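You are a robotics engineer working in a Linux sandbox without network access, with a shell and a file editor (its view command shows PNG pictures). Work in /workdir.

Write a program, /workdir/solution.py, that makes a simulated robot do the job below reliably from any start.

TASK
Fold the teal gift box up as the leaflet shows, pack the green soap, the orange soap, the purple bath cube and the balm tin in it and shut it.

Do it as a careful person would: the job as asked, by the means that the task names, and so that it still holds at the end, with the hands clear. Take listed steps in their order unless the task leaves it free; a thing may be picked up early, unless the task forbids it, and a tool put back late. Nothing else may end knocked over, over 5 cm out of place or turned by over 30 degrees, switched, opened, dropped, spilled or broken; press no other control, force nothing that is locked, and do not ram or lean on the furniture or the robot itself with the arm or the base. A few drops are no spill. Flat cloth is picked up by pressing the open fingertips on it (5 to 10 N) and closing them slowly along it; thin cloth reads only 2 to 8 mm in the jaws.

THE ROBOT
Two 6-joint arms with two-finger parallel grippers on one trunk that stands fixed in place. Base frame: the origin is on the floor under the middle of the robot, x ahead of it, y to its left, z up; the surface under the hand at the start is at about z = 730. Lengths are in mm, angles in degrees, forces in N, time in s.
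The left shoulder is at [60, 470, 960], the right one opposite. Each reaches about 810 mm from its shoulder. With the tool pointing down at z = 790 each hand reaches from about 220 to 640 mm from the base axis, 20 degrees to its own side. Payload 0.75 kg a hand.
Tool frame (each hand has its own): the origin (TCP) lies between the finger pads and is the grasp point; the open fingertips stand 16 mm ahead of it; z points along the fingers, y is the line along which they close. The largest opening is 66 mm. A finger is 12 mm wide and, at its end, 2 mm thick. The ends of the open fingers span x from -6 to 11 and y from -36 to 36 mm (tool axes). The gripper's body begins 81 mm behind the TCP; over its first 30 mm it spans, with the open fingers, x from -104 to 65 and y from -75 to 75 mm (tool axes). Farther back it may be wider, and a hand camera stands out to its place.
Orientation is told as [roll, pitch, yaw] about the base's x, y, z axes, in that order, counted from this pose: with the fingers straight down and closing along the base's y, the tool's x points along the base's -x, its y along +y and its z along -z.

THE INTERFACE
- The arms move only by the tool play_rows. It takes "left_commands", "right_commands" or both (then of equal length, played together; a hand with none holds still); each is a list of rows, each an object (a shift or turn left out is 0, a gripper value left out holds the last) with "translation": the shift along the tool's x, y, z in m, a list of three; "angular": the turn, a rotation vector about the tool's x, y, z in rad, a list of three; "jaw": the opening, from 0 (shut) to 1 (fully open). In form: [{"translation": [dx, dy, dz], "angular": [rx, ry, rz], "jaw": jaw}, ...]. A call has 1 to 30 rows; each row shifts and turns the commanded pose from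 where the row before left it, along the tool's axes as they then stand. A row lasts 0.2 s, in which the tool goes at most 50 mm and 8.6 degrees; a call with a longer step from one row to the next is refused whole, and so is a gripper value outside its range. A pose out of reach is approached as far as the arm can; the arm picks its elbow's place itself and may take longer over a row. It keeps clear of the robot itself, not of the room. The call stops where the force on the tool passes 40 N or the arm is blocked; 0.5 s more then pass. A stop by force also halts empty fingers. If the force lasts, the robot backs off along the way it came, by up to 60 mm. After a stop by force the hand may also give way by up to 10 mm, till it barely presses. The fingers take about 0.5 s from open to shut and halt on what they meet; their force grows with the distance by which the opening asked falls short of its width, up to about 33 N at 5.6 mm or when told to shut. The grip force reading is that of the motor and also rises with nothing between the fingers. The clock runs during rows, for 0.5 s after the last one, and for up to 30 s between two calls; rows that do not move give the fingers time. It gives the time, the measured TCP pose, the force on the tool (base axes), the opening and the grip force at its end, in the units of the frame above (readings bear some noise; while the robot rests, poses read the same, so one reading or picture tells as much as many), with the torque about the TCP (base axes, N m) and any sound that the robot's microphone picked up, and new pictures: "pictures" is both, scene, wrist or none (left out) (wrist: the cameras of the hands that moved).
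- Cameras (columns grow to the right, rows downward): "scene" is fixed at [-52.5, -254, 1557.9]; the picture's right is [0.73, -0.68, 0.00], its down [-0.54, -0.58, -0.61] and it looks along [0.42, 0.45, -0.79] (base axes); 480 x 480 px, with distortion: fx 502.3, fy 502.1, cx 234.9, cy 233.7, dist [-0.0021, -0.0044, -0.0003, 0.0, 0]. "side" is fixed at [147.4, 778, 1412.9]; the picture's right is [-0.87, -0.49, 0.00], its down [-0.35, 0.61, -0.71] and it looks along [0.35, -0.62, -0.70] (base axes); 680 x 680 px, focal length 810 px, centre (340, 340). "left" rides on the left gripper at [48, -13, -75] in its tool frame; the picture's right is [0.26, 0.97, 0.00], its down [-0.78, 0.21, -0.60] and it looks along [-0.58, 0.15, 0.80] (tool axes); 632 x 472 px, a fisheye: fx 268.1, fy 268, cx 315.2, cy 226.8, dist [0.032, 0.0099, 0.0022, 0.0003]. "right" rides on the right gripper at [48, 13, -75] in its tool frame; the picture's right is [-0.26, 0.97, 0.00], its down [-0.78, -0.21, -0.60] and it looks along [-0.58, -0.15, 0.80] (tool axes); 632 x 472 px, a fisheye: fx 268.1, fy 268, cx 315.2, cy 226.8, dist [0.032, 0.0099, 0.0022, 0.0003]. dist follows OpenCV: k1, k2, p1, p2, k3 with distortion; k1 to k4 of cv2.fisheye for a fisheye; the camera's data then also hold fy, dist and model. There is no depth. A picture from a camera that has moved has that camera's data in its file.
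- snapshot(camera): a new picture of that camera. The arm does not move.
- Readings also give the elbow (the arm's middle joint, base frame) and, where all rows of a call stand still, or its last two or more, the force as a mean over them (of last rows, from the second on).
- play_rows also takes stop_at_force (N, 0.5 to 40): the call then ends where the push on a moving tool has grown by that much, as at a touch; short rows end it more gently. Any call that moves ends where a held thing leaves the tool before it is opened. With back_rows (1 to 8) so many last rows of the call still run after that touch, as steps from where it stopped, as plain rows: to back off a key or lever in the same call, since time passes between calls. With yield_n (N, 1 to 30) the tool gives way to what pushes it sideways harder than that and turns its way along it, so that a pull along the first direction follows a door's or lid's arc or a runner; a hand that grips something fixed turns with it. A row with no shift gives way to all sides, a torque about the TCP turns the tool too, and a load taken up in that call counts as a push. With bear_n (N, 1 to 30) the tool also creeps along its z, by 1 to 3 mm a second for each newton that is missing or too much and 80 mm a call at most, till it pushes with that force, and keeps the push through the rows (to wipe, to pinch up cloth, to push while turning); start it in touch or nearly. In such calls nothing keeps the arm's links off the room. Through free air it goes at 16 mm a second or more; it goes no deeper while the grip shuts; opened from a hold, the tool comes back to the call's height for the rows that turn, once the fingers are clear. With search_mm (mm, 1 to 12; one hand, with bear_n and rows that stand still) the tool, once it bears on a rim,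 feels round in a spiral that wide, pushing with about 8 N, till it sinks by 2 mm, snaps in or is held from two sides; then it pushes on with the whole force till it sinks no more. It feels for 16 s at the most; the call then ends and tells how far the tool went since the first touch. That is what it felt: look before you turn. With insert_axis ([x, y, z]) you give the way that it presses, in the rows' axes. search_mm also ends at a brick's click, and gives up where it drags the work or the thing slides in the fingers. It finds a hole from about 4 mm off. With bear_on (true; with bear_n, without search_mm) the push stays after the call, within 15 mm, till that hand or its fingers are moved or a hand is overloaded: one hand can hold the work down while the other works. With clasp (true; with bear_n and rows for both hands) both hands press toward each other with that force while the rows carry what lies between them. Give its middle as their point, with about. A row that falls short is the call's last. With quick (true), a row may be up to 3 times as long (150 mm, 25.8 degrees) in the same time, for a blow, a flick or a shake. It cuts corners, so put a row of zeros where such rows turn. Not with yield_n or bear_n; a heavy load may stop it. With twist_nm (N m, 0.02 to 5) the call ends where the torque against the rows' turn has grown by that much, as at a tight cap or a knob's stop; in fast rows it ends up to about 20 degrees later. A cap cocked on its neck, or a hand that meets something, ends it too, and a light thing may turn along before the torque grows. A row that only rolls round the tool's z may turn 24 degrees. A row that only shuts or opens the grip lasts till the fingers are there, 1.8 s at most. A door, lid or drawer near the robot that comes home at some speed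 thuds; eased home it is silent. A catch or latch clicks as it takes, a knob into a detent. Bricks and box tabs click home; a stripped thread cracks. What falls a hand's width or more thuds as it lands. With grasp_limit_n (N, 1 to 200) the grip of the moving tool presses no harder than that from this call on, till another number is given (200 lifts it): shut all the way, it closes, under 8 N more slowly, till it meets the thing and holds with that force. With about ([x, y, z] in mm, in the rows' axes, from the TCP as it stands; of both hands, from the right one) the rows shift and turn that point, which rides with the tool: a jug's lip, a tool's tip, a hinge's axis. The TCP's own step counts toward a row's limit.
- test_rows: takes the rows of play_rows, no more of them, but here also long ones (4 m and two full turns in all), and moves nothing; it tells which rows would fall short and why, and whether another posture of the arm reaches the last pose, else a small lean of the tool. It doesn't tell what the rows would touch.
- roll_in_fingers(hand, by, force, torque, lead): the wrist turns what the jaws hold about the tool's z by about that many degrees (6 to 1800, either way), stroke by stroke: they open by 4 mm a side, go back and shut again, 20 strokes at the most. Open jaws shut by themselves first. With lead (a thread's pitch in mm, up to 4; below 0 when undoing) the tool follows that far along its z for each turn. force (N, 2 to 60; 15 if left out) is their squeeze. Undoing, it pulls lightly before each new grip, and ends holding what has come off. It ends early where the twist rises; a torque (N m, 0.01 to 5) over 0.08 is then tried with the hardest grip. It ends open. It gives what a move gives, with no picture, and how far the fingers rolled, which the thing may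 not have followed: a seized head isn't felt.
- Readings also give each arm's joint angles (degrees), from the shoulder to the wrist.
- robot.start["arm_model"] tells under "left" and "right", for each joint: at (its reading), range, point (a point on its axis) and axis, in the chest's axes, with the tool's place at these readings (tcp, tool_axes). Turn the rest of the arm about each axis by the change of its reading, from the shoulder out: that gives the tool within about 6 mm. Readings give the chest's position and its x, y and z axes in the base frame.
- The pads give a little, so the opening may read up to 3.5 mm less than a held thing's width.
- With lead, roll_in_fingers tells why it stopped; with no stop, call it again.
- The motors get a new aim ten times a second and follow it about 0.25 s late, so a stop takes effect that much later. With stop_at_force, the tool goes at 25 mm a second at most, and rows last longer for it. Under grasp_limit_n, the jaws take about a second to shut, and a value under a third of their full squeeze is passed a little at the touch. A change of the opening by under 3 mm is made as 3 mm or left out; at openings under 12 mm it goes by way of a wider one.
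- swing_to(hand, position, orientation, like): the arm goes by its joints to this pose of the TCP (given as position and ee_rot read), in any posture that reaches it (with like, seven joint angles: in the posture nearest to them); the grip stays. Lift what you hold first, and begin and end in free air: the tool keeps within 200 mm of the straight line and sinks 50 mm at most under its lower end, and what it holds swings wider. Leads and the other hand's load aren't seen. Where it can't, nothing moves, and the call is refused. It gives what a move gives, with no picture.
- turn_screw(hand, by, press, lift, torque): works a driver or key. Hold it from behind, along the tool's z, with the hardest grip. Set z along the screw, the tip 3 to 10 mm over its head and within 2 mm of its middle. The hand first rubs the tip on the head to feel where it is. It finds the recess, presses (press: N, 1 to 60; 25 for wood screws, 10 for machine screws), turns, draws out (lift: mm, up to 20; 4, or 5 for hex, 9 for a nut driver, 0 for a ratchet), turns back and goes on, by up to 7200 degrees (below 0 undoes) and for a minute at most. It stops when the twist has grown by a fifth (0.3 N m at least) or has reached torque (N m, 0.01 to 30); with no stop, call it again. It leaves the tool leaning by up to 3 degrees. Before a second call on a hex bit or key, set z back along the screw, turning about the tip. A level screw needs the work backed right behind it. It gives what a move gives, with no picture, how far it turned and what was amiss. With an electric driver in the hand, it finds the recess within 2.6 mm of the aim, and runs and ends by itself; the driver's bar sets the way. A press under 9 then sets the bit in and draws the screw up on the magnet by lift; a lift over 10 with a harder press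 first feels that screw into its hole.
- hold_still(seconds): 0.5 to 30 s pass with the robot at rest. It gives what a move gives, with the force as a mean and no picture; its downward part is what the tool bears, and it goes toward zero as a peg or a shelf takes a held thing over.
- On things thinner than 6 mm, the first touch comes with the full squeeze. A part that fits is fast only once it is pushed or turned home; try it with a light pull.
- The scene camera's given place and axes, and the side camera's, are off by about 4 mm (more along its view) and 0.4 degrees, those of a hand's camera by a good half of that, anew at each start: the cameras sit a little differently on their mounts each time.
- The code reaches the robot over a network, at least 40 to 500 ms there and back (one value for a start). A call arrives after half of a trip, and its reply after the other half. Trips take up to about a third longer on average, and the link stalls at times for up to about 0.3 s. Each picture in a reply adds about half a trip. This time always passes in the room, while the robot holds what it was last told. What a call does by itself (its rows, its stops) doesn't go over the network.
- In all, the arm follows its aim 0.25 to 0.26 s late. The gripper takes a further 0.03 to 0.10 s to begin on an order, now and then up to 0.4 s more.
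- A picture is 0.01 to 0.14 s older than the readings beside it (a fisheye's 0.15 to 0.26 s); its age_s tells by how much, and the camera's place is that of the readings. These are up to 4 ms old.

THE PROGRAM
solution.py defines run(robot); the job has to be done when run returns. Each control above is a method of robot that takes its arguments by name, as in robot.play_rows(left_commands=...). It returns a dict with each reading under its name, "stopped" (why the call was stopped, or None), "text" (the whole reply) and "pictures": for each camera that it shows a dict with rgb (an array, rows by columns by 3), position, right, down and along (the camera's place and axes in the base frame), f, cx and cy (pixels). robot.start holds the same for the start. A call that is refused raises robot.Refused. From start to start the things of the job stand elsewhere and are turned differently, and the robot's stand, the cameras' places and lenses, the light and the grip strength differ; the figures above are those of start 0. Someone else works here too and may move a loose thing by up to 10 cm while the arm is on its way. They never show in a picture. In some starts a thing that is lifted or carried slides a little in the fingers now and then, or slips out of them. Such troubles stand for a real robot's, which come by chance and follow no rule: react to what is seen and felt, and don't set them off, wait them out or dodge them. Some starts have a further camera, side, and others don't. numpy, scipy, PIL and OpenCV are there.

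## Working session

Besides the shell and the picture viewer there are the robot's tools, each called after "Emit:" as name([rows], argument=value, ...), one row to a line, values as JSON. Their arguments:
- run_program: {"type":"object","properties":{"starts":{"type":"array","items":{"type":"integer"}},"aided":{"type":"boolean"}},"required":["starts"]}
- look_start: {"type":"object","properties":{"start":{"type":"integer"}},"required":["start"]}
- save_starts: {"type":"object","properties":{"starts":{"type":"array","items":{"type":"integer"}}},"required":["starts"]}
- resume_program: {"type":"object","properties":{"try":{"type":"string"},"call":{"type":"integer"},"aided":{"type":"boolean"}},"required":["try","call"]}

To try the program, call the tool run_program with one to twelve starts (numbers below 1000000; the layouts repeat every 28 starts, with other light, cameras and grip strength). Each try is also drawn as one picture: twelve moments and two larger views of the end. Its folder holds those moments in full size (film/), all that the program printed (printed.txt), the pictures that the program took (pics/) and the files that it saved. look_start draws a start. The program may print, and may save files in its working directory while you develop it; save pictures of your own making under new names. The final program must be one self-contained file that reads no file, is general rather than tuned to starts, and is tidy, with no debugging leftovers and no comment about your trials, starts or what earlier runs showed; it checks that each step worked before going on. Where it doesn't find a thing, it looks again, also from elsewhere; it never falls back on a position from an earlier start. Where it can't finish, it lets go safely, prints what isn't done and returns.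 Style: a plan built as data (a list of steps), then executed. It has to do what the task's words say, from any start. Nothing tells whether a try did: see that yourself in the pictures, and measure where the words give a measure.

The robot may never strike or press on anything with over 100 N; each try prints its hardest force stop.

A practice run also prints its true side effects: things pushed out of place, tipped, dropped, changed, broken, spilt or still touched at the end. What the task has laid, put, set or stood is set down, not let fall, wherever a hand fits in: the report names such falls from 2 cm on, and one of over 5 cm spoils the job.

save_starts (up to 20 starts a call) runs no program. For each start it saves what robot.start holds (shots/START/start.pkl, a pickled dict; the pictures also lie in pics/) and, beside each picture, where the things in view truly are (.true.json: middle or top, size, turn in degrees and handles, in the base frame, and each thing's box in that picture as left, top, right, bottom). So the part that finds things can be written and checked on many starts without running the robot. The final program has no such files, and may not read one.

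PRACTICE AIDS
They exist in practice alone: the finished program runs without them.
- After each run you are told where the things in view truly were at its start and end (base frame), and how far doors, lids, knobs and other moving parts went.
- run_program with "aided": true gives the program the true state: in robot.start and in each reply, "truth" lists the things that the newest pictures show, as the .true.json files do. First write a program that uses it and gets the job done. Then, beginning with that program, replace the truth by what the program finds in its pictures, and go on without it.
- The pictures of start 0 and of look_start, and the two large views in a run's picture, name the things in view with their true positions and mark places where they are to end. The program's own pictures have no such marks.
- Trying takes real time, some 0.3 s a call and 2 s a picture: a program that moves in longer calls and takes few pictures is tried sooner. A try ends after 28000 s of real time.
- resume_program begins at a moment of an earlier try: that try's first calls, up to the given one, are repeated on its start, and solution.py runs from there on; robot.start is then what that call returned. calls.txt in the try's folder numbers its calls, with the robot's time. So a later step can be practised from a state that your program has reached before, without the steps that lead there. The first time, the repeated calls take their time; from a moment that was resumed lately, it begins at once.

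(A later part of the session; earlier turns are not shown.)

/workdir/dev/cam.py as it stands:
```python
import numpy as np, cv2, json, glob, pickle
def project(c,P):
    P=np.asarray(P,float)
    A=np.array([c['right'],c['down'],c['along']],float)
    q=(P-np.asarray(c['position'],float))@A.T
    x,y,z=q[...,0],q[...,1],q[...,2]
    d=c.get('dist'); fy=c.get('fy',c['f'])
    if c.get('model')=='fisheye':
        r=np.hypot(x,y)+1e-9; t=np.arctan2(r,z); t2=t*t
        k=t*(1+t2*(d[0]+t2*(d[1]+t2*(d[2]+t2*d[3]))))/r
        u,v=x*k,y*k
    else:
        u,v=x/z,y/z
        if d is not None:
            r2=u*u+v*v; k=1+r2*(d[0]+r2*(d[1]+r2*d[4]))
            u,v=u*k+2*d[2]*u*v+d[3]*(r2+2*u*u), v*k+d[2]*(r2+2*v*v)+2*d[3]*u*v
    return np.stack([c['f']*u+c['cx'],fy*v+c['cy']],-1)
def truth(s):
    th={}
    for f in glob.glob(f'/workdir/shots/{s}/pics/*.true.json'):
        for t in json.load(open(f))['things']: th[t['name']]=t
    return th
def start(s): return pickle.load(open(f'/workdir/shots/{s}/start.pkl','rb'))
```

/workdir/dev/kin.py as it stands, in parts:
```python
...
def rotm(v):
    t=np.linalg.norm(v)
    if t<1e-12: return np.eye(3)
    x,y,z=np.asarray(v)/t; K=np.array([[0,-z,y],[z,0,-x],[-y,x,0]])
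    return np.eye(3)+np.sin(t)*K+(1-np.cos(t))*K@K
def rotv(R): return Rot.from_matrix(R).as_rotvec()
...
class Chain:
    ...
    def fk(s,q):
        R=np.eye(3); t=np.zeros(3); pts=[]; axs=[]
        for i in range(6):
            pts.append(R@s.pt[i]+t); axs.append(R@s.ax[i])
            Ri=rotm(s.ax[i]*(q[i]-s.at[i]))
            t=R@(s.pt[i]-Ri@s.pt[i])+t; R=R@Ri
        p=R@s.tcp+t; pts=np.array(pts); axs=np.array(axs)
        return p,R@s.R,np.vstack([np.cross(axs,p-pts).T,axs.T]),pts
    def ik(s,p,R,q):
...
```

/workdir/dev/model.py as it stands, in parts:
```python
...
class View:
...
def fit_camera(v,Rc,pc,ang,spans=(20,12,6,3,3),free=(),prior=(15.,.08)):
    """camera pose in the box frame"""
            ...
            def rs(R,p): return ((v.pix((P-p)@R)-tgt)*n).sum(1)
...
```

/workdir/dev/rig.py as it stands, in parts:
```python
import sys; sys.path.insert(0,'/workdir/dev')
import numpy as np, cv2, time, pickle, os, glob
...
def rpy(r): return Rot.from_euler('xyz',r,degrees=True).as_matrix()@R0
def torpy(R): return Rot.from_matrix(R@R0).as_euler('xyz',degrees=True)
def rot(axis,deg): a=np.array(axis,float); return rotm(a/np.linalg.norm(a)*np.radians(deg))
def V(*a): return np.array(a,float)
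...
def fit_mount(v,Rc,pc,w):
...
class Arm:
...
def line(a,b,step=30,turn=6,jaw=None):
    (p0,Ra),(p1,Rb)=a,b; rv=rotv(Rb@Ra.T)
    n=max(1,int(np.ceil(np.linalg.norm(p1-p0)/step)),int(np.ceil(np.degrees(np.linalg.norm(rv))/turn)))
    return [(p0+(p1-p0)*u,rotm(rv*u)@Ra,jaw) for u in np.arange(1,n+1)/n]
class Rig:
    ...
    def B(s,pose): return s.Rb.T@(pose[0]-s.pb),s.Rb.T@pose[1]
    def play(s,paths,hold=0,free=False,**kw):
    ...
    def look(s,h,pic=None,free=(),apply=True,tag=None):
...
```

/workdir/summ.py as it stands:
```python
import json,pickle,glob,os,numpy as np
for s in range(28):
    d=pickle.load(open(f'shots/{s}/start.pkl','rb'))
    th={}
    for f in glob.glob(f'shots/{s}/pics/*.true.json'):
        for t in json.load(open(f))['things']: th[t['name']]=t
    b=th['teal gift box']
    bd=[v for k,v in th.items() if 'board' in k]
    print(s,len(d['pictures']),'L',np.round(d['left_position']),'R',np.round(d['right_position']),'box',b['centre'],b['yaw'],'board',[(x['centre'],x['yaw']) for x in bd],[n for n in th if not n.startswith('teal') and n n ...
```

View /workdir/start0/pics/000_side.png

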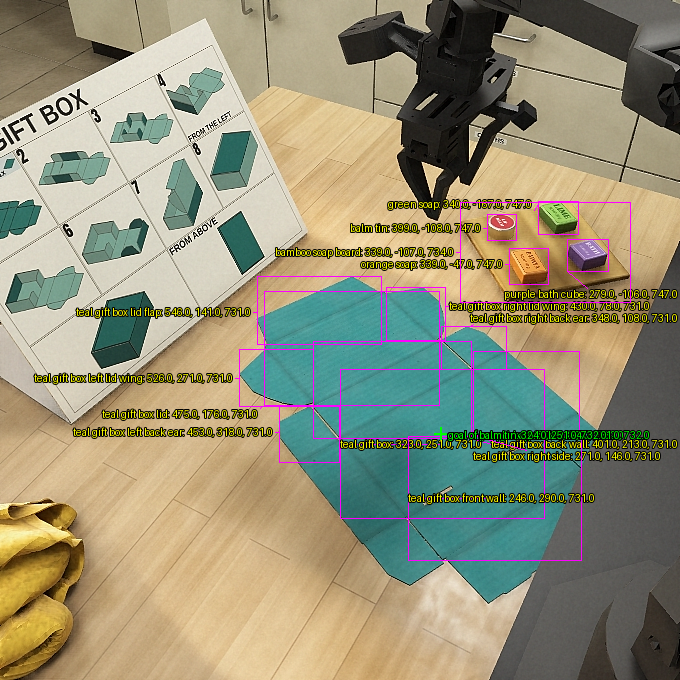

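View /workdir/start0/pics/000_scene.png

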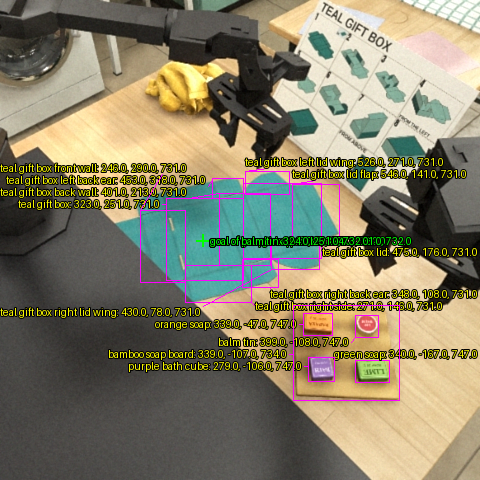

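```bash
cd /workdir; python3 summ.py | cut -c1-200; python3 - <<'E'
import pickle
d=pickle.load(open('/workdir/shots/0/start.pkl','rb'))
for k,v in d.items():
    if k not in('pictures','text'): print(k,v)
E
```

```text
0 4 L [375. 185. 993.] R [ 321. -151. 1034.] box [323.0, 251.0, 731.0] -116.0 board [([339.0, -107.0, 734.0], 135.0)] [] [182.0, 119.0, 2.0]
1 4 L [ 370.  196. 1031.] R [ 284.  -59. 1043.] box [393.0, 296.0, 731.0] -23.0 board [([355.0, -81.0, 734.0], 74.0)] [] [182.0, 119.0, 2.0]
2 4 L [ 280.   78. 1058.] R [ 371. -192. 1017.] box [374.0, 193.0, 731.0] 17.0 board [([342.0, -120.0, 734.0], 70.0)] [] [182.0, 119.0, 2.0]
3 4 L [ 327.  137. 1059.] R [ 336. -111. 1043.] box [521.0, 242.0, 731.0] -36.0 board [([439.0, -95.0, 734.0], 82.0)] [] [182.0, 119.0, 2.0]
4 4 L [402. 115. 965.] R [ 297. -744.  996.] box [492.0, 203.0, 731.0] -32.0 board [] [] [182.0, 119.0, 2.0]
5 4 L [329. 129. 989.] R [ 364. -205.  965.] box [371.0, 217.0, 731.0] 169.0 board [([412.0, -163.0, 734.0], 103.0)] [] [182.0, 119.0, 2.0]
6 4 L [349.  62. 962.] R [ 433. -324. 1028.] box [325.0, 149.0, 731.0] -97.0 board [] [] [182.0, 119.0, 2.0]
7 4 L [ 289.   26. 1058.] R [ 412. -288.  997.] box [418.0, 128.0, 731.0] -15.0 board [([415.0, -291.0, 734.0], 122.0)] [] [182.0, 119.0, 2.0]
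8 4 L [381. 173. 968.] R [ 380. -174. 1000.] box [330.0, 149.0, 731.0] -102.0 board [([411.0, -133.0, 734.0], 163.0)] [] [182.0, 119.0, 2.0]
9 4 L [ 344.   85. 1025.] R [ 418. -344. 1019.] box [341.0, 120.0, 731.0] -109.0 board [([447.0, -203.0, 734.0], 88.0)] [] [182.0, 119.0, 2.0]
10 4 L [ 288.   36. 1064.] R [ 343. -238. 1049.] box [433.0, 150.0, 731.0] 178.0 board [([422.0, -260.0, 734.0], -39.0)] [] [182.0, 119.0, 2.0]
11 4 L [389. 154. 983.] R [ 326. -137.  997.] box [409.0, 167.0, 731.0] -56.0 board [] [] [182.0, 119.0, 2.0]
12 4 L [ 286.   49. 1050.] R [ 432. -277. 1030.] box [371.0, 151.0, 731.0] -45.0 board [([393.0, -245.0, 734.0], -171.0)] [] [182.0, 119.0, 2.0]
13 4 L [381. 172. 998.] R [ 338. -107. 1016.] box [364.0, 239.0, 731.0] -70.0 board [([387.0, -61.0, 734.0], -76.0)] [] [182.0, 119.0, 2.0]
14 4 L [ 319.  155. 1063.] R [ 346.  -73. 1019.] box [367.0, 320.0, 731.0] -107.0 board [([412.0, -92.0, 734.0], 14.0)] [] [182.0, 119.0, 2.0]
15 4 L [ 377.  181. 1009.] R [ 335. -115. 1051.] box [446.0, 249.0, 731.0] 1.0 board [([390.0, -130.0, 734.0], 40.0)] [] [182.0, 119.0, 2.0]
16 4 L [388. 225. 984.] R [343. -85. 995.] box [381.0, 276.0, 731.0] 39.0 board [([451.0, -69.0, 734.0], 66.0)] [] [182.0, 119.0, 2.0]
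17 4 L [379. 177. 975.] R [ 394. -140.  960.] box [468.0, 186.0, 731.0] -13.0 board [([409.0, -141.0, 734.0], -63.0)] [] [182.0, 119.0, 2.0]
18 4 L [ 330.  130. 1035.] R [ 394. -139.  971.] box [340.0, 207.0, 731.0] -58.0 board [([379.0, -124.0, 734.0], -116.0)] [] [182.0, 119.0, 2.0]
19 4 L [384. 166. 959.] R [ 335. -114. 1010.] box [380.0, 225.0, 731.0] -8.0 board [([404.0, -73.0, 734.0], -150.0)] [] [182.0, 119.0, 2.0]
20 4 L [395. 213. 988.] R [ 397. -196.  960.] box [446.0, 228.0, 731.0] -37.0 board [([328.0, -159.0, 734.0], 152.0)] [] [182.0, 119.0, 2.0]
21 4 L [374. 186. 969.] R [ 317. -159. 1033.] box [449.0, 206.0, 731.0] -23.0 board [([400.0, -162.0, 734.0], 16.0)] [] [182.0, 119.0, 2.0]
22 4 L [ 343.   88. 1033.] R [ 367. -200.  978.] box [337.0, 117.0, 731.0] -84.0 board [([304.0, -141.0, 735.0], 69.0)] [] [182.0, 119.0, 2.0]
23 4 L [352.  36. 958.] R [ 344. -237. 1011.] box [371.0, 107.0, 731.0] -26.0 board [([338.0, -229.0, 734.0], -171.0)] [] [182.0, 119.0, 2.0]
24 4 L [376. 184. 984.] R [ 385. -162.  969.] box [494.0, 263.0, 731.0] -8.0 board [([456.0, -83.0, 734.0], 84.0)] [] [182.0, 119.0, 2.0]
25 4 L [395. 265. 962.] R [ 289.  -25. 1043.] box [442.0, 369.0, 731.0] -10.0 board [([417.0, -29.0, 734.0], 63.0)] [] [182.0, 119.0, 2.0]
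26 4 L [ 338.  105. 1002.] R [ 389. -318. 1042.] box [381.0, 109.0, 731.0] -23.0 board [] [] [182.0, 119.0, 2.0]
27 4 L [ 289.   20. 1042.] R [ 351. -342. 1046.] box [478.0, 65.0, 731.0] -26.0 board [([413.0, -260.0, 734.0], 87.0)] [] [182.0, 119.0, 2.0]
stopped None
time 0.0
left_position [375.0, 185.2, 992.8]
left_ee_rot [0.5, 0.5, 0.0]
left_contact_force [-0.1, -0.4, -0.9]
left_torque [-0.04, -0.04, -0.01]
left_width 66.0
left_grip_force 0.1
left_joint angles [42.1, 14.0, 0.0, 84.5, 0.0, 82.3, 42.1]
left_elbow [157.0, 383.1, 1236.9]
right_position [320.6, -150.7, 1034.3]
right_ee_rot [-0.4, 0.4, 0.1]
right_contact_force [0.5, 0.1, 0.1]
right_torque [0.0, 0.02, -0.01]
right_width 66.0
right_grip_force 0.1
right_joint angles [50.8, 10.7, 0.0, 81.2, 0.0, 88.7, 50.7]
right_elbow [131.8, -381.1, 1243.9]
chest position [-0.0, 0.1, 960.0]
chest axes [[1.0, 0.0, 0.0], [0.0, 1.0, 0.0], [0.0, 0.0, 1.0]]
arm_model {'left': {'at': [42.13, 14.01, 0.0, 84.48, 0.05, 82.26, 42.05], 'range': [[-175.0, 175.0], [-104.0, 70.0], [0.0, 0.0], [2.0, 178.0], [-175.0, 175.0], [-105.0, 126.0], [-175.0, 175.0]], 'point': [[60.0, 470.0, -48.0], [60.0, 470.0, 0.0], [60.0, 470.0, 0.0], [156.7, 382.5, 276.7], [303.4, 249.9, 247.2], [376.8, 183.5, 232.4], [375.7, 184.4, 127.7]], 'axis': [[0.0, 0.0, -1.0], [0.6708, 0.7417, 0.0], [0.0, 0.0, 0.0], [0.6708, 0.7417, 0.0], [-0.7335, 0.6634, 0.1476], [0.6707, 0.7417, -0.0008], [0.0102, -0.0082, 0.9999]], 'slides': [False, False, False, False, False, False, False], 'tcp': [374.8, 185.2, 32.7], 'tool_axes': [[-1.0, 0.0004, 0.0094], [0.0005, 1.0, 0.0082], [-0.0094, 0.0082, -0.9999]]}, 'right': {'at': [50.78, 10.7, 0.0, 81.15, 0.03, 88.74, 50.68], 'range': [[-175.0, 175.0], [-104.0, 70.0], [0.0, 0.0], [2.0, 178.0], [-175.0, 175.0], [-105.0, 126.0], [-175.0, 175.0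]], 'point': [[60.0, -470.0, -48.1], [60.0, -470.0, 0.0], [60.0, -470.0, 0.0], [132.2, -381.5, 283.7], [258.6, -226.6, 277.2], [321.8, -149.2, 274.0], [321.1, -150.0, 169.3]], 'axis': [[0.0, 0.0, 1.0], [-0.7748, 0.6323, 0.0], [0.0, 0.0, 0.0], [-0.7748, 0.6323, 0.0], [0.6319, 0.7743, -0.0324], [-0.7747, 0.6323, 0.0005], [-0.0069, -0.0077, -0.9999]], 'slides': [False, False, False, False, False, False, False], 'tcp': [320.5, -150.7, 74.3], 'tool_axes': [[-1.0, -0.0009, 0.0061], [-0.0009, 1.0, -0.0077], [-0.0061, -0.0077, -1.0]]}}
```

```bash
cd /workdir; cat > dev/tops.py <<'E'
import sys; sys.path.insert(0,'/workdir/dev')
from cam import *
K=.3
xs=np.arange(900,50,-1/K); ys=np.arange(850,-450,-1/K)
P=np.stack(np.broadcast_arrays(xs[:,None],ys[None,:],730.),-1)
def top(s):
    d=start(s); acc=[]
    for c in('scene','side','left','right'):
        cd=d['pictures'][c]; uv=project(cd,P).astype(np.float32)
        im=cv2.remap(cd['rgb'],uv[...,0],uv[...,1],cv2.INTER_LINEAR,borderValue=0); acc.append(im)
    out=acc[0].copy()
    for im in acc[1:]:
        m=(out.max(2)<75)&(im.max(2)>out.max(2)); out[m]=im[m]
    out=out[...,::-1].copy()
    for x in(200,400,600): cv2.line(out,(0,int((900-x)*K)),(out.shape[1],int((900-x)*K)),(255,0,0),1)
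    for y in(0,300,600): cv2.line(out,(int((850-y)*K),0),(int((850-y)*K),out.shape[0]),(255,0,0),1)
    cv2.putText(out,str(s),(4,18),0,.6,(0,0,255),2); return out
a=int(sys.argv[1]); ims=[top(s%28) for s in range(a,a+16)]
cv2.imwrite(f'/tmp/tops{a}.png',np.vstack([np.hstack(ims[i:i+4]) for i in range(0,16,4)]))
E
python3 dev/tops.py 0; python3 dev/tops.py 16
```

```text
(no output)
```

View /tmp/tops0.png

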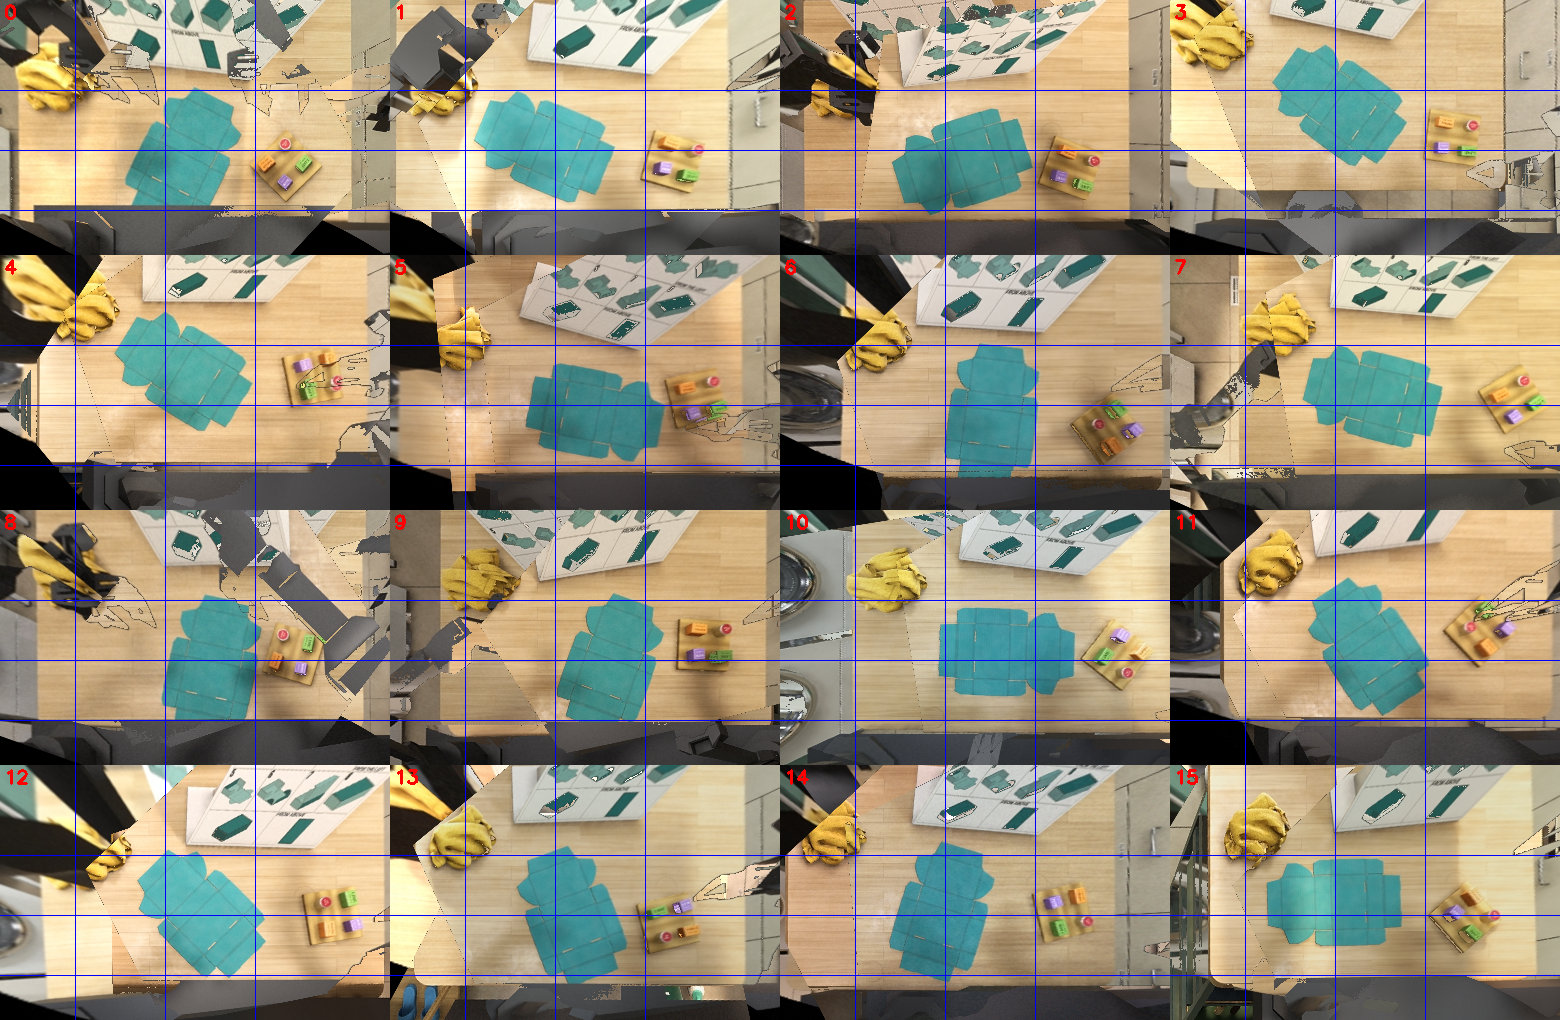

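View /tmp/tops16.png

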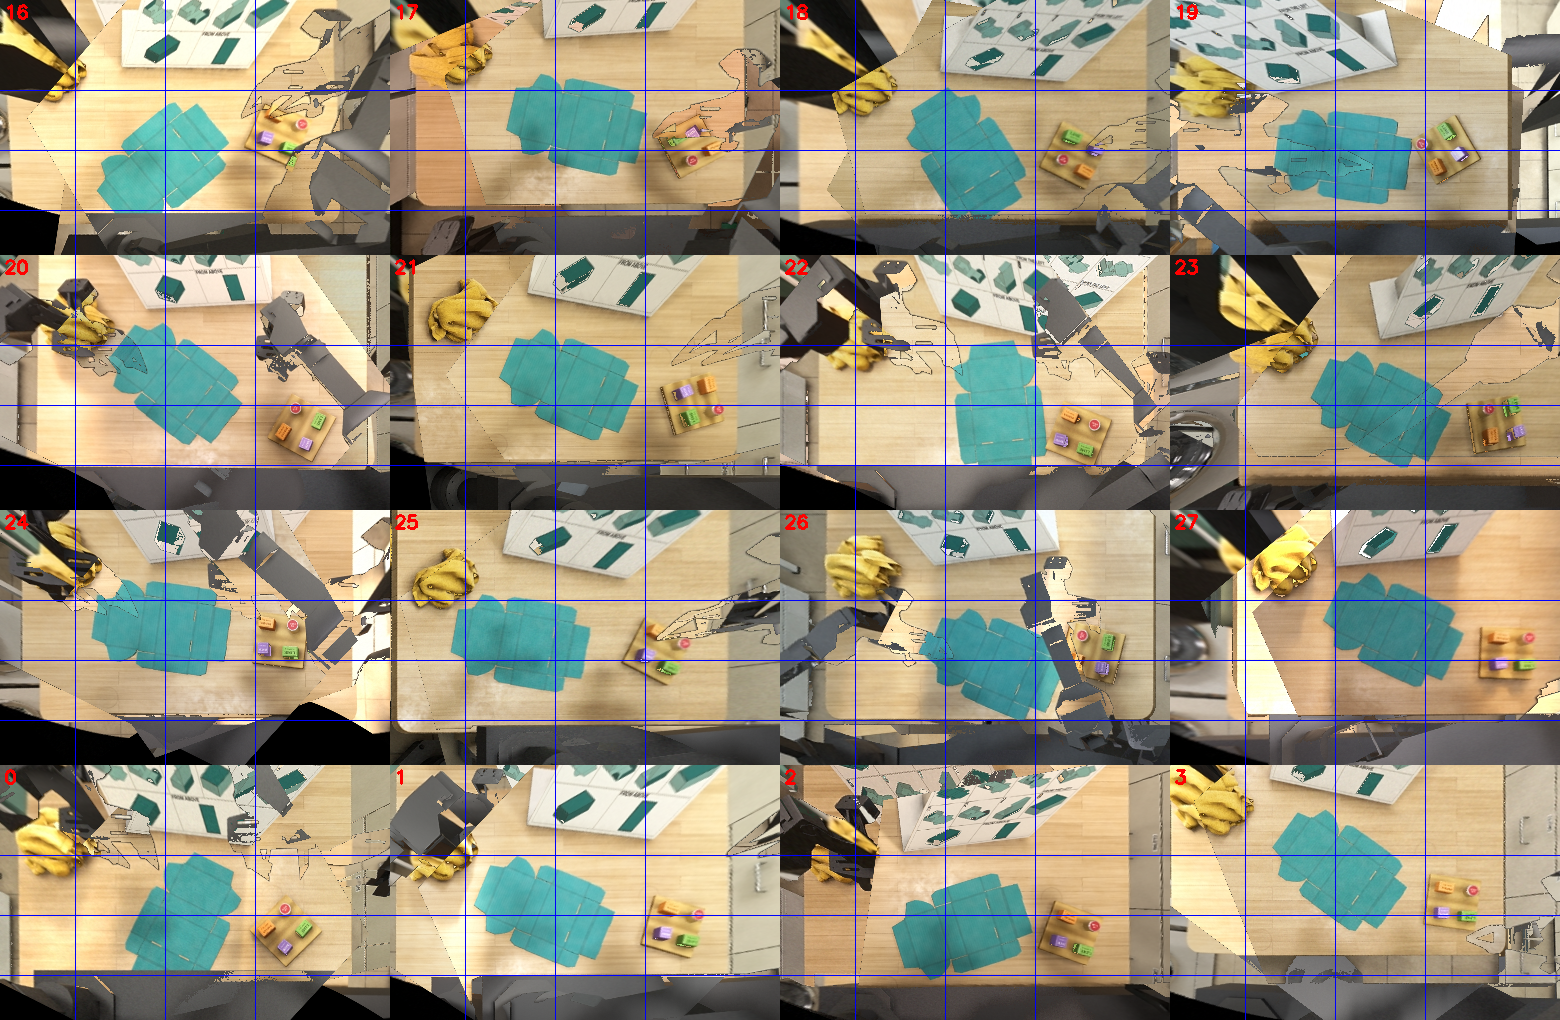

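```bash
cd /workdir; cat > solution.py <<'E'
import sys; sys.path.insert(0,'/workdir/dev')
from rig import *
def jpath(a,q1,step=6):
    n=max(1,int(np.ceil(np.degrees(np.abs(q1-a.aim)).max()/step)))
    while True:
        P=[a.chain.fk(a.aim+(q1-a.aim)*u)[:2] for u in np.arange(n+1)/n]
        if max(np.linalg.norm(x[0]-y[0]) for x,y in zip(P,P[1:]))<42 and max(np.linalg.norm(rotv(x[1]@y[1].T)) for x,y in zip(P,P[1:]))<.13: break
        n+=1
    return [(p,R,None) for p,R in P[1:]]
def run(robot):
    g=Rig(robot); g.quiet=True; rs=np.random.RandomState(1); out=[]
    for h,sg in(('left',1),('right',-1)):
        a=g.arm[h]; n=0; home=a.q.copy()
        if h=='left':
            b=g.arm['right']; q=b.q.copy(); q[0]-=np.radians(35); g.play({'right':jpath(b,q)})
        while n<(36 if h=='left' else 20):
            p=V(rs.uniform(300,500),rs.uniform(20,380) if h=='left' else rs.uniform(-20,160),rs.uniform(785,880))
            t=rs.uniform(0,2*np.pi); R=rot([np.cos(t),np.sin(t),0],rs.uniform(0,35))@rpy([0,0,rs.uniform(-180,180)])
            q0=home.copy(); yaw=torpy(R)[2]
            best=None
            for q6 in(-2,0,2):
                q0[5]=q6; q,e=a.chain.ik(p,R,q0)
                if e<.1 and (q>a.chain.rng[:,0]+.06).all() and (q<a.chain.rng[:,1]-.06).all() and abs(q[3])<1.4 and q[4]>.3: best=q
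            if best is None: continue
            P=jpath(a,best)
            if min(x[0][2] for x in P)<780 or (p-200*R[:,2])[0]<270 or (p-120*R[:,2])[0]>500: continue
            pb,Rb=g.B((p,R)); cam=(Rb@a.Rc)[:,2]; c=pb+Rb@a.pc; hit=c-cam*c[2]/cam[2]
            if cam[2]>-.4 or abs(hit[0])>130 or not -170<hit[1]<260: continue
            l=g.play({h:P},hold=1,free=True,pictures='wrist'); n+=1
            g.look(h,l['pictures'][h],apply=False) if n%6==0 else None
            out.append((h,a.q.copy(),a.p.copy(),a.R.copy(),a.side.copy(),a.aim.copy(),l['pictures'][h],a.width))
        if h=='left':
            q=home.copy(); g.play({h:jpath(a,q)}); q[0]-=np.radians(35); g.play({h:jpath(a,q)})
    pickle.dump((out,{k:v for k,v in robot.start.items()},g.Rb,g.pb),open('data.pkl','wb'))
E
```

```text
(no output)
```

Emit:
run_program(starts=[23], aided=true)

```text
start 23: the program ran to its end; ended at 364 s after 82 calls; force stops 0; side effects: none; picture: runs/011_start23/film.png
truly, at the start (base frame, mm): teal gift box middle [371.0, 107.0, 731.0], turned -26.0 degrees; green soap middle [387.0, -264.0, 747.0], turned -167.0 degrees; teal gift box inside top [372.0, 108.0, 732.0], turned -26.0 degrees; orange soap middle [288.0, -195.0, 747.0], turned -174.0 degrees; purple bath cube middle [302.0, -278.0, 747.0], turned -165.0 degrees; balm tin middle [373.0, -181.0, 747.0], turned -171.0 degrees; teal gift box front wall middle [333.0, 29.0, 731.0], turned to -0.0 degrees (shut 90.0, open 0.0); teal gift box wall top middle [320.0, 2.0, 731.0], turned to 0.0 degrees (shut 90.0, open 0.0); teal gift box inner wall middle [308.0, -24.0, 731.0], turned to 0.0 degrees (shut 90.0, open 0.0); teal gift box right front ear middle [439.0, -23.0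, 731.0], turned to -0.0 degrees (shut 90.0, open 0.0); teal gift box left front ear middle [228.0, 81.0, 731.0], turned to -0.0 degrees (shut 90.0, open 0.0); teal gift box right side middle [477.0, 55.0, 731.0], turned to -0.0 degrees (shut 90.0, open 0.0); teal gift box left side middle [265.0, 159.0, 731.0], turned to -0.0 degrees (shut 90.0, open 0.0); bamboo soap board middle [338.0, -229.0, 734.0], turned -171.0 degrees; teal gift box back wall middle [410.0, 184.0, 731.0], turned to -0.0 degrees (shut 90.0, open 0.0); teal gift box right back ear middle [515.0, 132.0, 731.0], turned to 0.0 degrees (shut 90.0, open 0.0)
truly, at the end (base frame, mm): teal gift box middle [371.0, 107.0, 731.0], turned -26.0 degrees; green soap middle [387.0, -264.0, 747.0], turned -167.0 degrees; teal gift box inside top [372.0, 108.0, 732.0], turned -26.0 degrees; orange soap middle [288.0, -195.0, 747.0], turned -174.0 degrees; purple bath cube middle [302.0, -278.0, 747.0], turned -165.0 degrees; balm tin middle [373.0, -181.0, 747.0], turned -171.0 degrees; teal gift box right front ear middle [439.0, -23.0, 731.0], turned to -0.0 degrees (shut 90.0, open 0.0); teal gift box right side middle [477.0, 55.0, 731.0], turned to -0.0 degrees (shut 90.0, open 0.0); teal gift box front wall middle [333.0, 29.0, 731.0], turned to -0.0 degrees (shut 90.0, open 0.0); teal gift box wall top middle [320.0, 2.0, 731.0], turned to 0.0 degrees (shut 90.0, open 0.0); teal gift box inner wall middle [308.0, -24.0, 731.0], turned to 0.0 degrees (shut 90.0, open 0.0); teal gift box right back ear middle [515.0, 132.0, 731.0], turned to 0.0 degrees (shut 90.0, open 0.0); teal gift box back wall middle [410.0, 184.0, 731.0], turned to -0.0 degrees (shut 90.0, open 0.0); teal gift box right lid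 wing middle [544.0, 215.0, 731.0], turned to 0.0 degrees (shut 90.0, open 0.0); teal gift box lid flap middle [481.0, 330.0, 731.0], turned to -0.0 degrees (shut 90.0, open 0.0); teal gift box lid middle [446.0, 259.0, 731.0], turned to -0.0 degrees (shut 90.0, open 0.0)
truly, parts that move: teal gift box front wall turns from 90 (shut) to 0 (open) degrees: -0 at the start, -0 to -0 on the way, -0 at the end; teal gift box wall top turns from 90 (shut) to 0 (open) degrees: 0 at the start, 0 to 0 on the way, 0 at the end; teal gift box inner wall turns from 90 (shut) to 0 (open) degrees: 0 at the start, 0 to 0 on the way, 0 at the end; teal gift box right front ear turns from 90 (shut) to 0 (open) degrees: -0 at the start, -0 to -0 on the way, -0 at the end; teal gift box left front ear turns from 90 (shut) to 0 (open) degrees: -0 at the start, -0 to -0 on the way, -0 at the end; teal gift box right side turns from 90 (shut) to 0 (open) degrees: -0 at the start, -0 to -0 on the way, -0 at the end; teal gift box left side turns from 90 (shut) to 0 (open) degrees: -0 at the start, -0 to -0 on the way, -0 at the end; teal gift box back wall turns from 90 (shut) to 0 (open) degrees: -0 at the start, -0 to -0 on the way, -0 at the end
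left mount [ 4.7  0.7 -6. ] 43
right mount [ 2.9 -1.6 -0.7] 44
  look left true in box [ 12.2 118.2 146.6] [  32.3  -10.3 -103.2] tips z 115.4 150.0 change [-0.7  2.8  3.1] [-1.  -1.6  4.2] n 144 0.1 {}
  look left true in box [ 11.6 202.4 103.3] [   0.7   -0.2 -106.7] tips z 87.0 87.7 change [-0.3 -4.6 -0.7] [-0.8 -2.9  3.3] n 189 0.13 {}
  look left true in box [-90.9 104.6 103.3] [  -2.1    7.3 -126.9] tips z 89.0 86.7 change [-1.1 -8.9 -2.2] [-2.2 -2.7  3.1] n 178 0.14 {}
  look left true in box [49.6 27.5 77.4] [-17.2  -2.3 137.7] tips z 71.8 52.3 change [-3.7 -7.9 -1.8] [-2.8 -2.3  2.1] n 146 0.17 {}
  look left true in box [-80.5 169.5  99.5] [  2.5  33.3 140.4] tips z 86.9 89.2 change [-4.1  6.3 -2.2] [ 1.  -0.3  4.2] n 152 0.14 {}
  look left true in box [-37.1 -12.5 128.2] [-32.3  -9.3 -51.1] tips z 131.7 96.8 change [ 2.9 -3.4 -2.3] [-0.3 -1.1  3.9] n 117 0.19 {}
  look right true in box [ 67.2 -77.4 136.4] [-16.8   1.1 158.9] tips z 130.7 111.6 change [-0.4  3.3 -3.3] [-1.8 -4.8  3.7] n 205 0.11 {}
  look right true in box [-28.5 -71.3 127. ] [ -11.3    4.2 -105.5] tips z 118.1 105.2 change [ 1.9  0.8 -8. ] [-1.6 -4.5  3.5] n 108 0.13 {}
  look right true in box [ 53.4 -39.5  72.9] [ 7.8 -7.6 26.4] tips z 52.3 61.2 change [ 0.8  5.6 -2.6] [-2.8 -4.   2.9] n 83 0.13 {}
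```

```bash
cd /workdir; cat > dev/calib.py <<'E'
from rig import *
from scipy.optimize import least_squares
out,st,Rb,pb=pickle.load(open(sys.argv[1],'rb'))
for h in HANDS:
    a=Arm(h,st); D=[]
    for hh,q,p,R,side,aim,pic,w in out:
        if hh!=h: continue
        v=View(pic); pB,RB=Rb.T@(p-pb),Rb.T@R
        Rc,pc,_,info=fit_camera(v,RB@a.Rc,pB+RB@a.pc,{},spans=(30,20,12,6,3,3))
        m,n=fit_mount(v,a.Rc,a.pc0,w/2)
        if info['n']>60 and info['rms']<.3: D.append((q,side,aim,Rc,pc,info['cov'],m-a.pc0,n))
    print(h,len(D),'mount',np.median([d[6] for d in D if d[7]>38],0),np.std([d[6] for d in D if d[7]>38],0))
    def grav(q):
        p,R,J,pts=a.chain.fk(q); ax=J[3:].T
        ms=[(.5*(pts[1]+pts[2]),.8),(pts[3],.6),(pts[4],.3),(p-110*R[:,2],.7)]
        st_=[1,2,4,5]
        return np.array([sum(m*9.81e-3*np.cross(c-pts[i],-Z)@ax[i] for (c,m),k in zip(ms,st_) if k>=i) for i in range(6)])
    G=[grav(d[0]) for d in D]
    print('grav range',np.min(G,0),np.max(G,0))
    for name,use in(('off',[1,0,0,0,0]),('off+grav',[1,1,0,0,0]),('+side',[1,1,1,0,0]),('+scale',[1,1,1,1,0]),('+signgrav',[1,1,1,1,1]),('grav+sign',[1,1,0,0,1]),('grav+scale',[1,1,0,1,0])):
        def res(x,raw=False):
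            r=[]
            for d,gq in zip(D,G):
                q=d[0]+np.radians(x[:6]+use[1]*x[6:12]*gq+use[2]*x[12:18]*d[1]+use[3]*x[18:24]*(d[0]-a.q)+use[4]*x[24:30]*np.tanh(gq/.05))
                p,R,_,_=a.chain.fk(q); Rw=rot(Z,x[32])@Rb; pw=pb+V(x[30],x[31],x[39])
                Rc=Rw.T@R@rotm(np.radians(x[33:36]))@a.Rc; pc=Rw.T@(p+R@(a.pc0+x[36:39])-pw)
                r.append(np.r_[pc-d[4],np.degrees(rotv(Rc@d[3].T))])
            r=np.array(r)
            return r if raw else np.r_[(r*[2,2,2,5,5,5]).ravel(),x[:30]/3,x[30:33]/1,x[33:36]/.3,x[36:39]/3,x[39]/1]
        x=least_squares(res,np.zeros(40)).x; r=res(x,True)
        np.set_printoptions(precision=2)
        print(name,'rms',r.std(0)); 
        if name in('off+grav','+signgrav'): print('  off',x[:6],'grav',x[6:12],'side',x[12:18],'\n  scale',x[18:24],'sg',x[24:30],'box',x[30:33],x[39],'cam',x[33:39])
E
cd dev; python3 calib.py ../runs/011_start23/data.pkl
```

```text
left mount [ 4.7  0.7 -6. ] 43
left 35 mount [ 4.7  0.7 -6.1] [0. 0. 0.]
grav range [ 0.   3.9  2.3 -0.3 -0.2 -0. ] [0.  9.2 4.  0.2 0.2 0. ]
off rms [0.76 0.97 0.53 0.18 0.15 0.21]
off+grav rms [0.74 0.86 0.49 0.21 0.16 0.2 ]
  off [ 0.44 -0.58  0.15  1.09 -2.88  2.14] grav [ 0.    0.02  0.1   1.07 -0.22  0.08] side [-0. -0.  0.  0. -0. -0.] 
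  scale [ 0.  0. -0. -0. -0. -0.] sg [-0.  0.  0.  0.  0.  0.] box [ 3.92 -4.42 -0.82] 2.5306762691566242 cam [-0.07 -0.09 -0.04  4.3   0.6  -6.24]
+side rms [0.66 0.78 0.5  0.19 0.16 0.14]
+scale rms [0.65 0.71 0.47 0.2  0.15 0.15]
+signgrav rms [0.65 0.71 0.47 0.2  0.15 0.15]
  off [ 0.43 -0.01  0.69  1.09 -3.18  2.11] grav [ 0.   -0.08 -0.05  0.79 -0.55  0.06] side [-0.03  0.   -0.06 -0.1  -0.08 -0.12] 
  scale [ 0.03  0.12 -0.54 -0.01 -0.22 -0.01] sg [-0.   -0.01  0.69 -0.1   0.03  1.11] box [ 3.24 -3.62 -0.79] 3.2239943003156797 cam [-0.07 -0.08 -0.04  4.54  0.47 -7.04]
grav+sign rms [0.75 0.86 0.49 0.21 0.16 0.19]
grav+scale rms [0.69 0.71 0.5  0.2  0.15 0.19]
right mount [ 2.91 -1.61 -0.67] 44
right 20 mount [ 2.93 -1.6  -0.79] [0.01 0.01 0.03]
grav range [ 0.    8.31  3.61 -0.29 -0.17 -0.  ] [ 0.   10.11  4.26  0.14  0.3   0.  ]
off rms [0.81 1.37 0.98 0.26 0.29 0.29]
off+grav rms [0.79 1.24 0.94 0.29 0.29 0.28]
  off [ 1.47  0.21  1.05 -4.99  1.33 -0.65] grav [-0.    0.05 -0.44  1.36 -0.39 -0.  ] side [ 0.  0.  0. -0.  0.  0.] 
  scale [ 0.  0. -0.  0. -0.  0.] sg [ 0.  0. -0.  0.  0. -0.] box [-2.28 -4.23 -0.16] 0.22342978398869998 cam [ 0.18 -0.08  0.01  2.78 -1.22 -0.32]
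+side rms [0.78 1.26 0.86 0.28 0.29 0.27]
+scale rms [0.77 1.14 0.92 0.27 0.27 0.28]
+signgrav rms [0.76 1.14 0.92 0.27 0.27 0.28]
  off [ 1.54 -1.09  1.6  -4.96  1.65 -0.53] grav [ 0.    0.35 -0.93  0.02  2.32 -0.01] side [ 0.02 -0.02 -0.11  0.13 -0.16 -0.04] 
  scale [-0.2  -0.46  0.55 -0.92  1.46  0.06] sg [ 0.   -1.09  1.61  0.09 -0.02 -0.21] box [-2.14 -3.96 -0.21] 0.21050766940532592 cam [ 0.16 -0.06  0.01  2.77 -1.18  0.08]
grav+sign rms [0.79 1.24 0.94 0.29 0.28 0.28]
grav+scale rms [0.8  1.13 0.99 0.28 0.27 0.3 ]
```

```bash
cd /workdir/dev; python3 - <<'E'
from rig import *
out,st,Rb,pb=pickle.load(open('../runs/011_start23/data.pkl','rb'))
np.set_printoptions(precision=2)
A={h:Chain(st['arm_model'][h],V(*st['chest position'])) for h in HANDS}
for h,q,p,R,side,aim,pic,w in out[::2]:
    print(h[0],np.degrees(q).round(0),side.round(1),np.degrees(q-aim),(p-A[h].fk(aim)[0]).round(1))
E
head -c 1500 ../runs/011_start23/calls.txt; ls -la ../runs/011_start23 | head
```

```text
l [  28.   26.  112.    7.   46. -123.] [-1. -1.  1.  1. -1. -1.] [-0.34  0.52 -0.05  1.42 -0.13 -1.38] [-1.  -0.9 -3. ]
l [ 58.  34.  80.  -8.  75. 130.] [ 1.  1. -1. -1.  1.  1.] [ 0.1   0.25 -0.42 -0.23  0.15  0.28] [ 0.7 -1.2 -0.1]
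l [ 48.  18. 107.   2.  54.  60.] [ 1. -1. -1. -1.  1.  1.] [-0.07 -0.15 -0.19  0.07  0.22 -0.31] [ 0.7 -0.4  1.8]
l [ 31.  29. 104.   0.  80. -24.] [ 1.  1. -1. -1.  1.  1.] [ 0.22 -0.3   0.29  0.08 -0.28 -0.02] [-1.1 -1.1  0.5]
l [29. 35. 95.  6. 40. 34.] [ 1.  1. -1. -1.  1.  1.] [ 0.    0.09 -0.16  0.43  0.46 -0.2 ] [-1.2 -0.6 -0.3]
l [52. 57. 55. 22. 88. 62.] [ 1.  1. -1.  1.  1.  1.] [ 0.03  0.05 -0.52 -1.07  0.19  0.73] [3.3 1.  0.4]
l [ 45.  10. 114. -10.  55.  48.] [ 1. -1.  1. -1. -1.  1.] [-0.29 -0.49  0.06 -0.17 -0.23 -0.57] [2.3 0.9 2.9]
l [ 42.  36.  87. -17.  70.   6.] [ 1.  1. -1. -1.  1. -1.] [ 0.11  0.23 -0.25 -0.01 -0.03 -0.11] [ 0.3 -1.4 -0.8]
l [ 47.  47.  56.  -3.  86. 158.] [ 1.  1. -1. -1.  1.  1.] [ 0.29 -0.06  0.   -0.3   0.05  0.64] [-1.1 -1.1  0.6]
l [ 24.  21.  99.  -0.  61. -71.] [-1.  1. -1.  1.  1.  1.] [ 0.21  0.01 -0.01  0.16  0.22  0.06] [-1.5 -1.6 -0. ]
l [ 28.  -1. 133.  -6.  51. -28.] [-1. -1.  1. -1.  1. -1.] [ 0.12 -0.28  0.32  0.21 -0.64  0.26] [-0.2 -1.4 -0.1]
l [32. 29. 99. 42. 56. 71.] [ 1.  1. -1.  1.  1. -1.] [-0.17 -0.26  0.69 -0.35  0.14  0.3 ] [-2.5  3.8 -1.4]
l [  24.    8.  131.    7.   33. -124.] [-1. -1.  1.  1. -1. -1.] [-0.14 -0.05 -0.14  0.93 -0.13 -0.82] [ 1.2 -1.6  1. ]
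l [  31.   31.   89.   31.   59. -169.] [-1.  1. -1.  1.  1. -1.] [-0.13  0.15 -0.22 -0.72  0.57  0.61] [ 0.1  2.7 -1.1]
l [50. 27. 91.  2. 60. 52.] [ 1.  1. -1. -1.  1. -1.] [-0.21 -0.17  0.09 -0.27  0.02 -0.04] [1.8 1.8 0.9]
l [ 43.  11. 125.  -9.  47. -35.] [ 1. -1. -1. -1.  1. -1.] [-0.01 -0.18  0.24  0.26 -0.57 -0.29] [-0.2 -1.  -0.1]
l [ 58.  54.  58.  -3.  84. -80.] [ 1.  1. -1. -1.  1. -1.] [-0.17  0.3  -0.52 -0.74 -0.05  0.31] [ 4.5  0.4 -0.5]
l [ 36.  47.  66.   1.  71. 148.] [ 1.  1. -1.  1.  1.  1.] [ 0.14  0.2  -0.12 -0.06  0.01 -0.21] [-0.6 -0.9 -1.2]
r [ 53.  63.  31.   9. 103. -96.] [ 1.  1. -1.  1.  1. -1.] [ 0.21  0.21  0.25 -0.21  0.02  0.03] [-1.9 -0.5 -3.2]
r [48. 42. 73. 25. 46. -0.] [-1.  1. -1.  1.  1.  1.] [-0.01  0.21 -0.37 -0.64  0.61  0.64] [ 0.2 -1.1 -1.1]
r [ 46.  51.  54.   9.  59. 152.] [-1. -1.  1.  1. -1.  1.] [-0.16  1.07 -0.08  0.46  0.22 -0.48] [ -1.6  -2.1 -11.1]
r [51. 41. 83. 26. 41. 10.] [-1.  1.  1.  1. -1.  1.] [-0.1   0.03 -0.08 -0.38  0.05  0.09] [ 1.4 -0.9 -0.2]
r [62. 52. 49.  1. 90. 41.] [-1. -1.  1.  1.  1.  1.] [ 0.08  0.19  0.23  0.06 -0.36 -0.31] [-0.9  0.3 -3. ]
r [62. 48. 64.  1. 69. 24.] [ 1. -1.  1. -1. -1. -1.] [ 0.03 -0.02  0.13 -0.26 -0.13  0.36] [ 0.4 -0.5 -0.5]
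r [ 62.  40.  83. -16.  39. -94.] [ 1. -1.  1. -1. -1.  1.] [ 0.03 -0.2   0.39  0.03 -0.21  0.27] [-1.  -0.8  0. ]
r [ 56.  50.  65.  23.  49. -37.] [-1. -1.  1.  1. -1. -1.] [ 0.06  0.02  0.08 -0.18 -0.06  0.4 ] [-0.3 -0.3 -0.8]
r [  68.   64.   35.  -13.   86. -107.] [ 1. -1.  1. -1.  1. -1.] [-0.08  0.04 -0.75  0.3   0.46 -0.26] [0.3 1.3 3.2]
r [ 55.  58.  49.  -2.  58. -39.] [-1.  1. -1. -1. -1. -1.] [ 0.12 -0.19  0.15  0.29  0.09 -0.18] [-2.   0.8  1.1]
1 1.9 s play_rows
2 8.7 s play_rows
3 9.5 s play_rows
4 16.2 s play_rows
5 18.6 s play_rows
6 20.9 s play_rows
7 27.7 s play_rows
8 30.1 s play_rows
9 36.5 s play_rows
10 43.2 s play_rows
11 44.4 s play_rows
12 49.0 s play_rows
13 52.5 s play_rows
14 57.8 s play_rows
15 64.5 s play_rows
16 66.1 s play_rows
17 72.9 s play_rows
18 75.5 s play_rows
19 82.2 s play_rows
20 88.7 s play_rows
21 90.5 s play_rows
22 92.6 s play_rows
23 94.5 s play_rows
24 101.2 s play_rows
25 102.0 s play_rows
26 108.7 s play_rows
27 112.3 s play_rows
28 115.1 s play_rows
29 121.8 s play_rows
30 123.7 s play_rows
31 130.4 s play_rows
32 131.2 s play_rows
33 137.6 s play_rows
34 140.5 s play_rows
35 144.9 s play_rows
36 151.7 s play_rows
37 156.3 s play_rows
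38 163.1 s play_rows
39 165.1 s play_rows
40 171.8 s play_rows
41 175.3 s play_rows
42 182.0 s play_rows
43 184.8 s play_rows
44 187.6 s play_rows
45 192.0 s play_rows
46 198.4 s play_rows
47 203.3 s play_rows
48 209.5 s play_rows
49 212.2 s play_rows
50 219.0 s play_rows
51 222.2 s play_rows
52 228.9 s play_rows
53 230.5 s play_rows
54 235.1 s play_rows
55 237.5 s play_rows
56 243.4 s play_rows
57 246.9 s play_rows
58 250.7 s play_rows
59 257.5 s play_rows
60 264.8 s play_rows
61 270.2 s play_rows
62 277.0 s play_rows
63 279.4 s play_rows
64 283.7 s play_rows
65 291.5 s play_rows
66 292.3 s play_rows
67 299.0 s play_rows
68 300.8 s play_rows
69 305.2 s play_rows
70 310.3 s play_rows
71 317.2 s play_rows
72 318.7 s play_rows
73 322.5 s play_rows
74total 53888
drwxr-xr-x  4 agent agent     4096 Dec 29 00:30 .
drwxr-xr-x 11 agent agent     4096 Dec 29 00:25 ..
-rw-r--r--  1 agent agent     1687 Jan  1  1970 calls.txt
-rw-r--r--  1 agent agent 54040356 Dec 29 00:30 data.pkl
drwxr-xr-x  2 agent agent     4096 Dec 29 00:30 film
-rw-r--r--  1 agent agent  1108392 Jan  1  1970 film.png
drwxr-xr-x  2 agent agent     4096 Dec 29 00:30 pics
-rw-r--r--  1 agent agent     1301 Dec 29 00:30 printed.txt
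-rw-r--r--  1 agent agent     2076 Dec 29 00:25 solution.py
```

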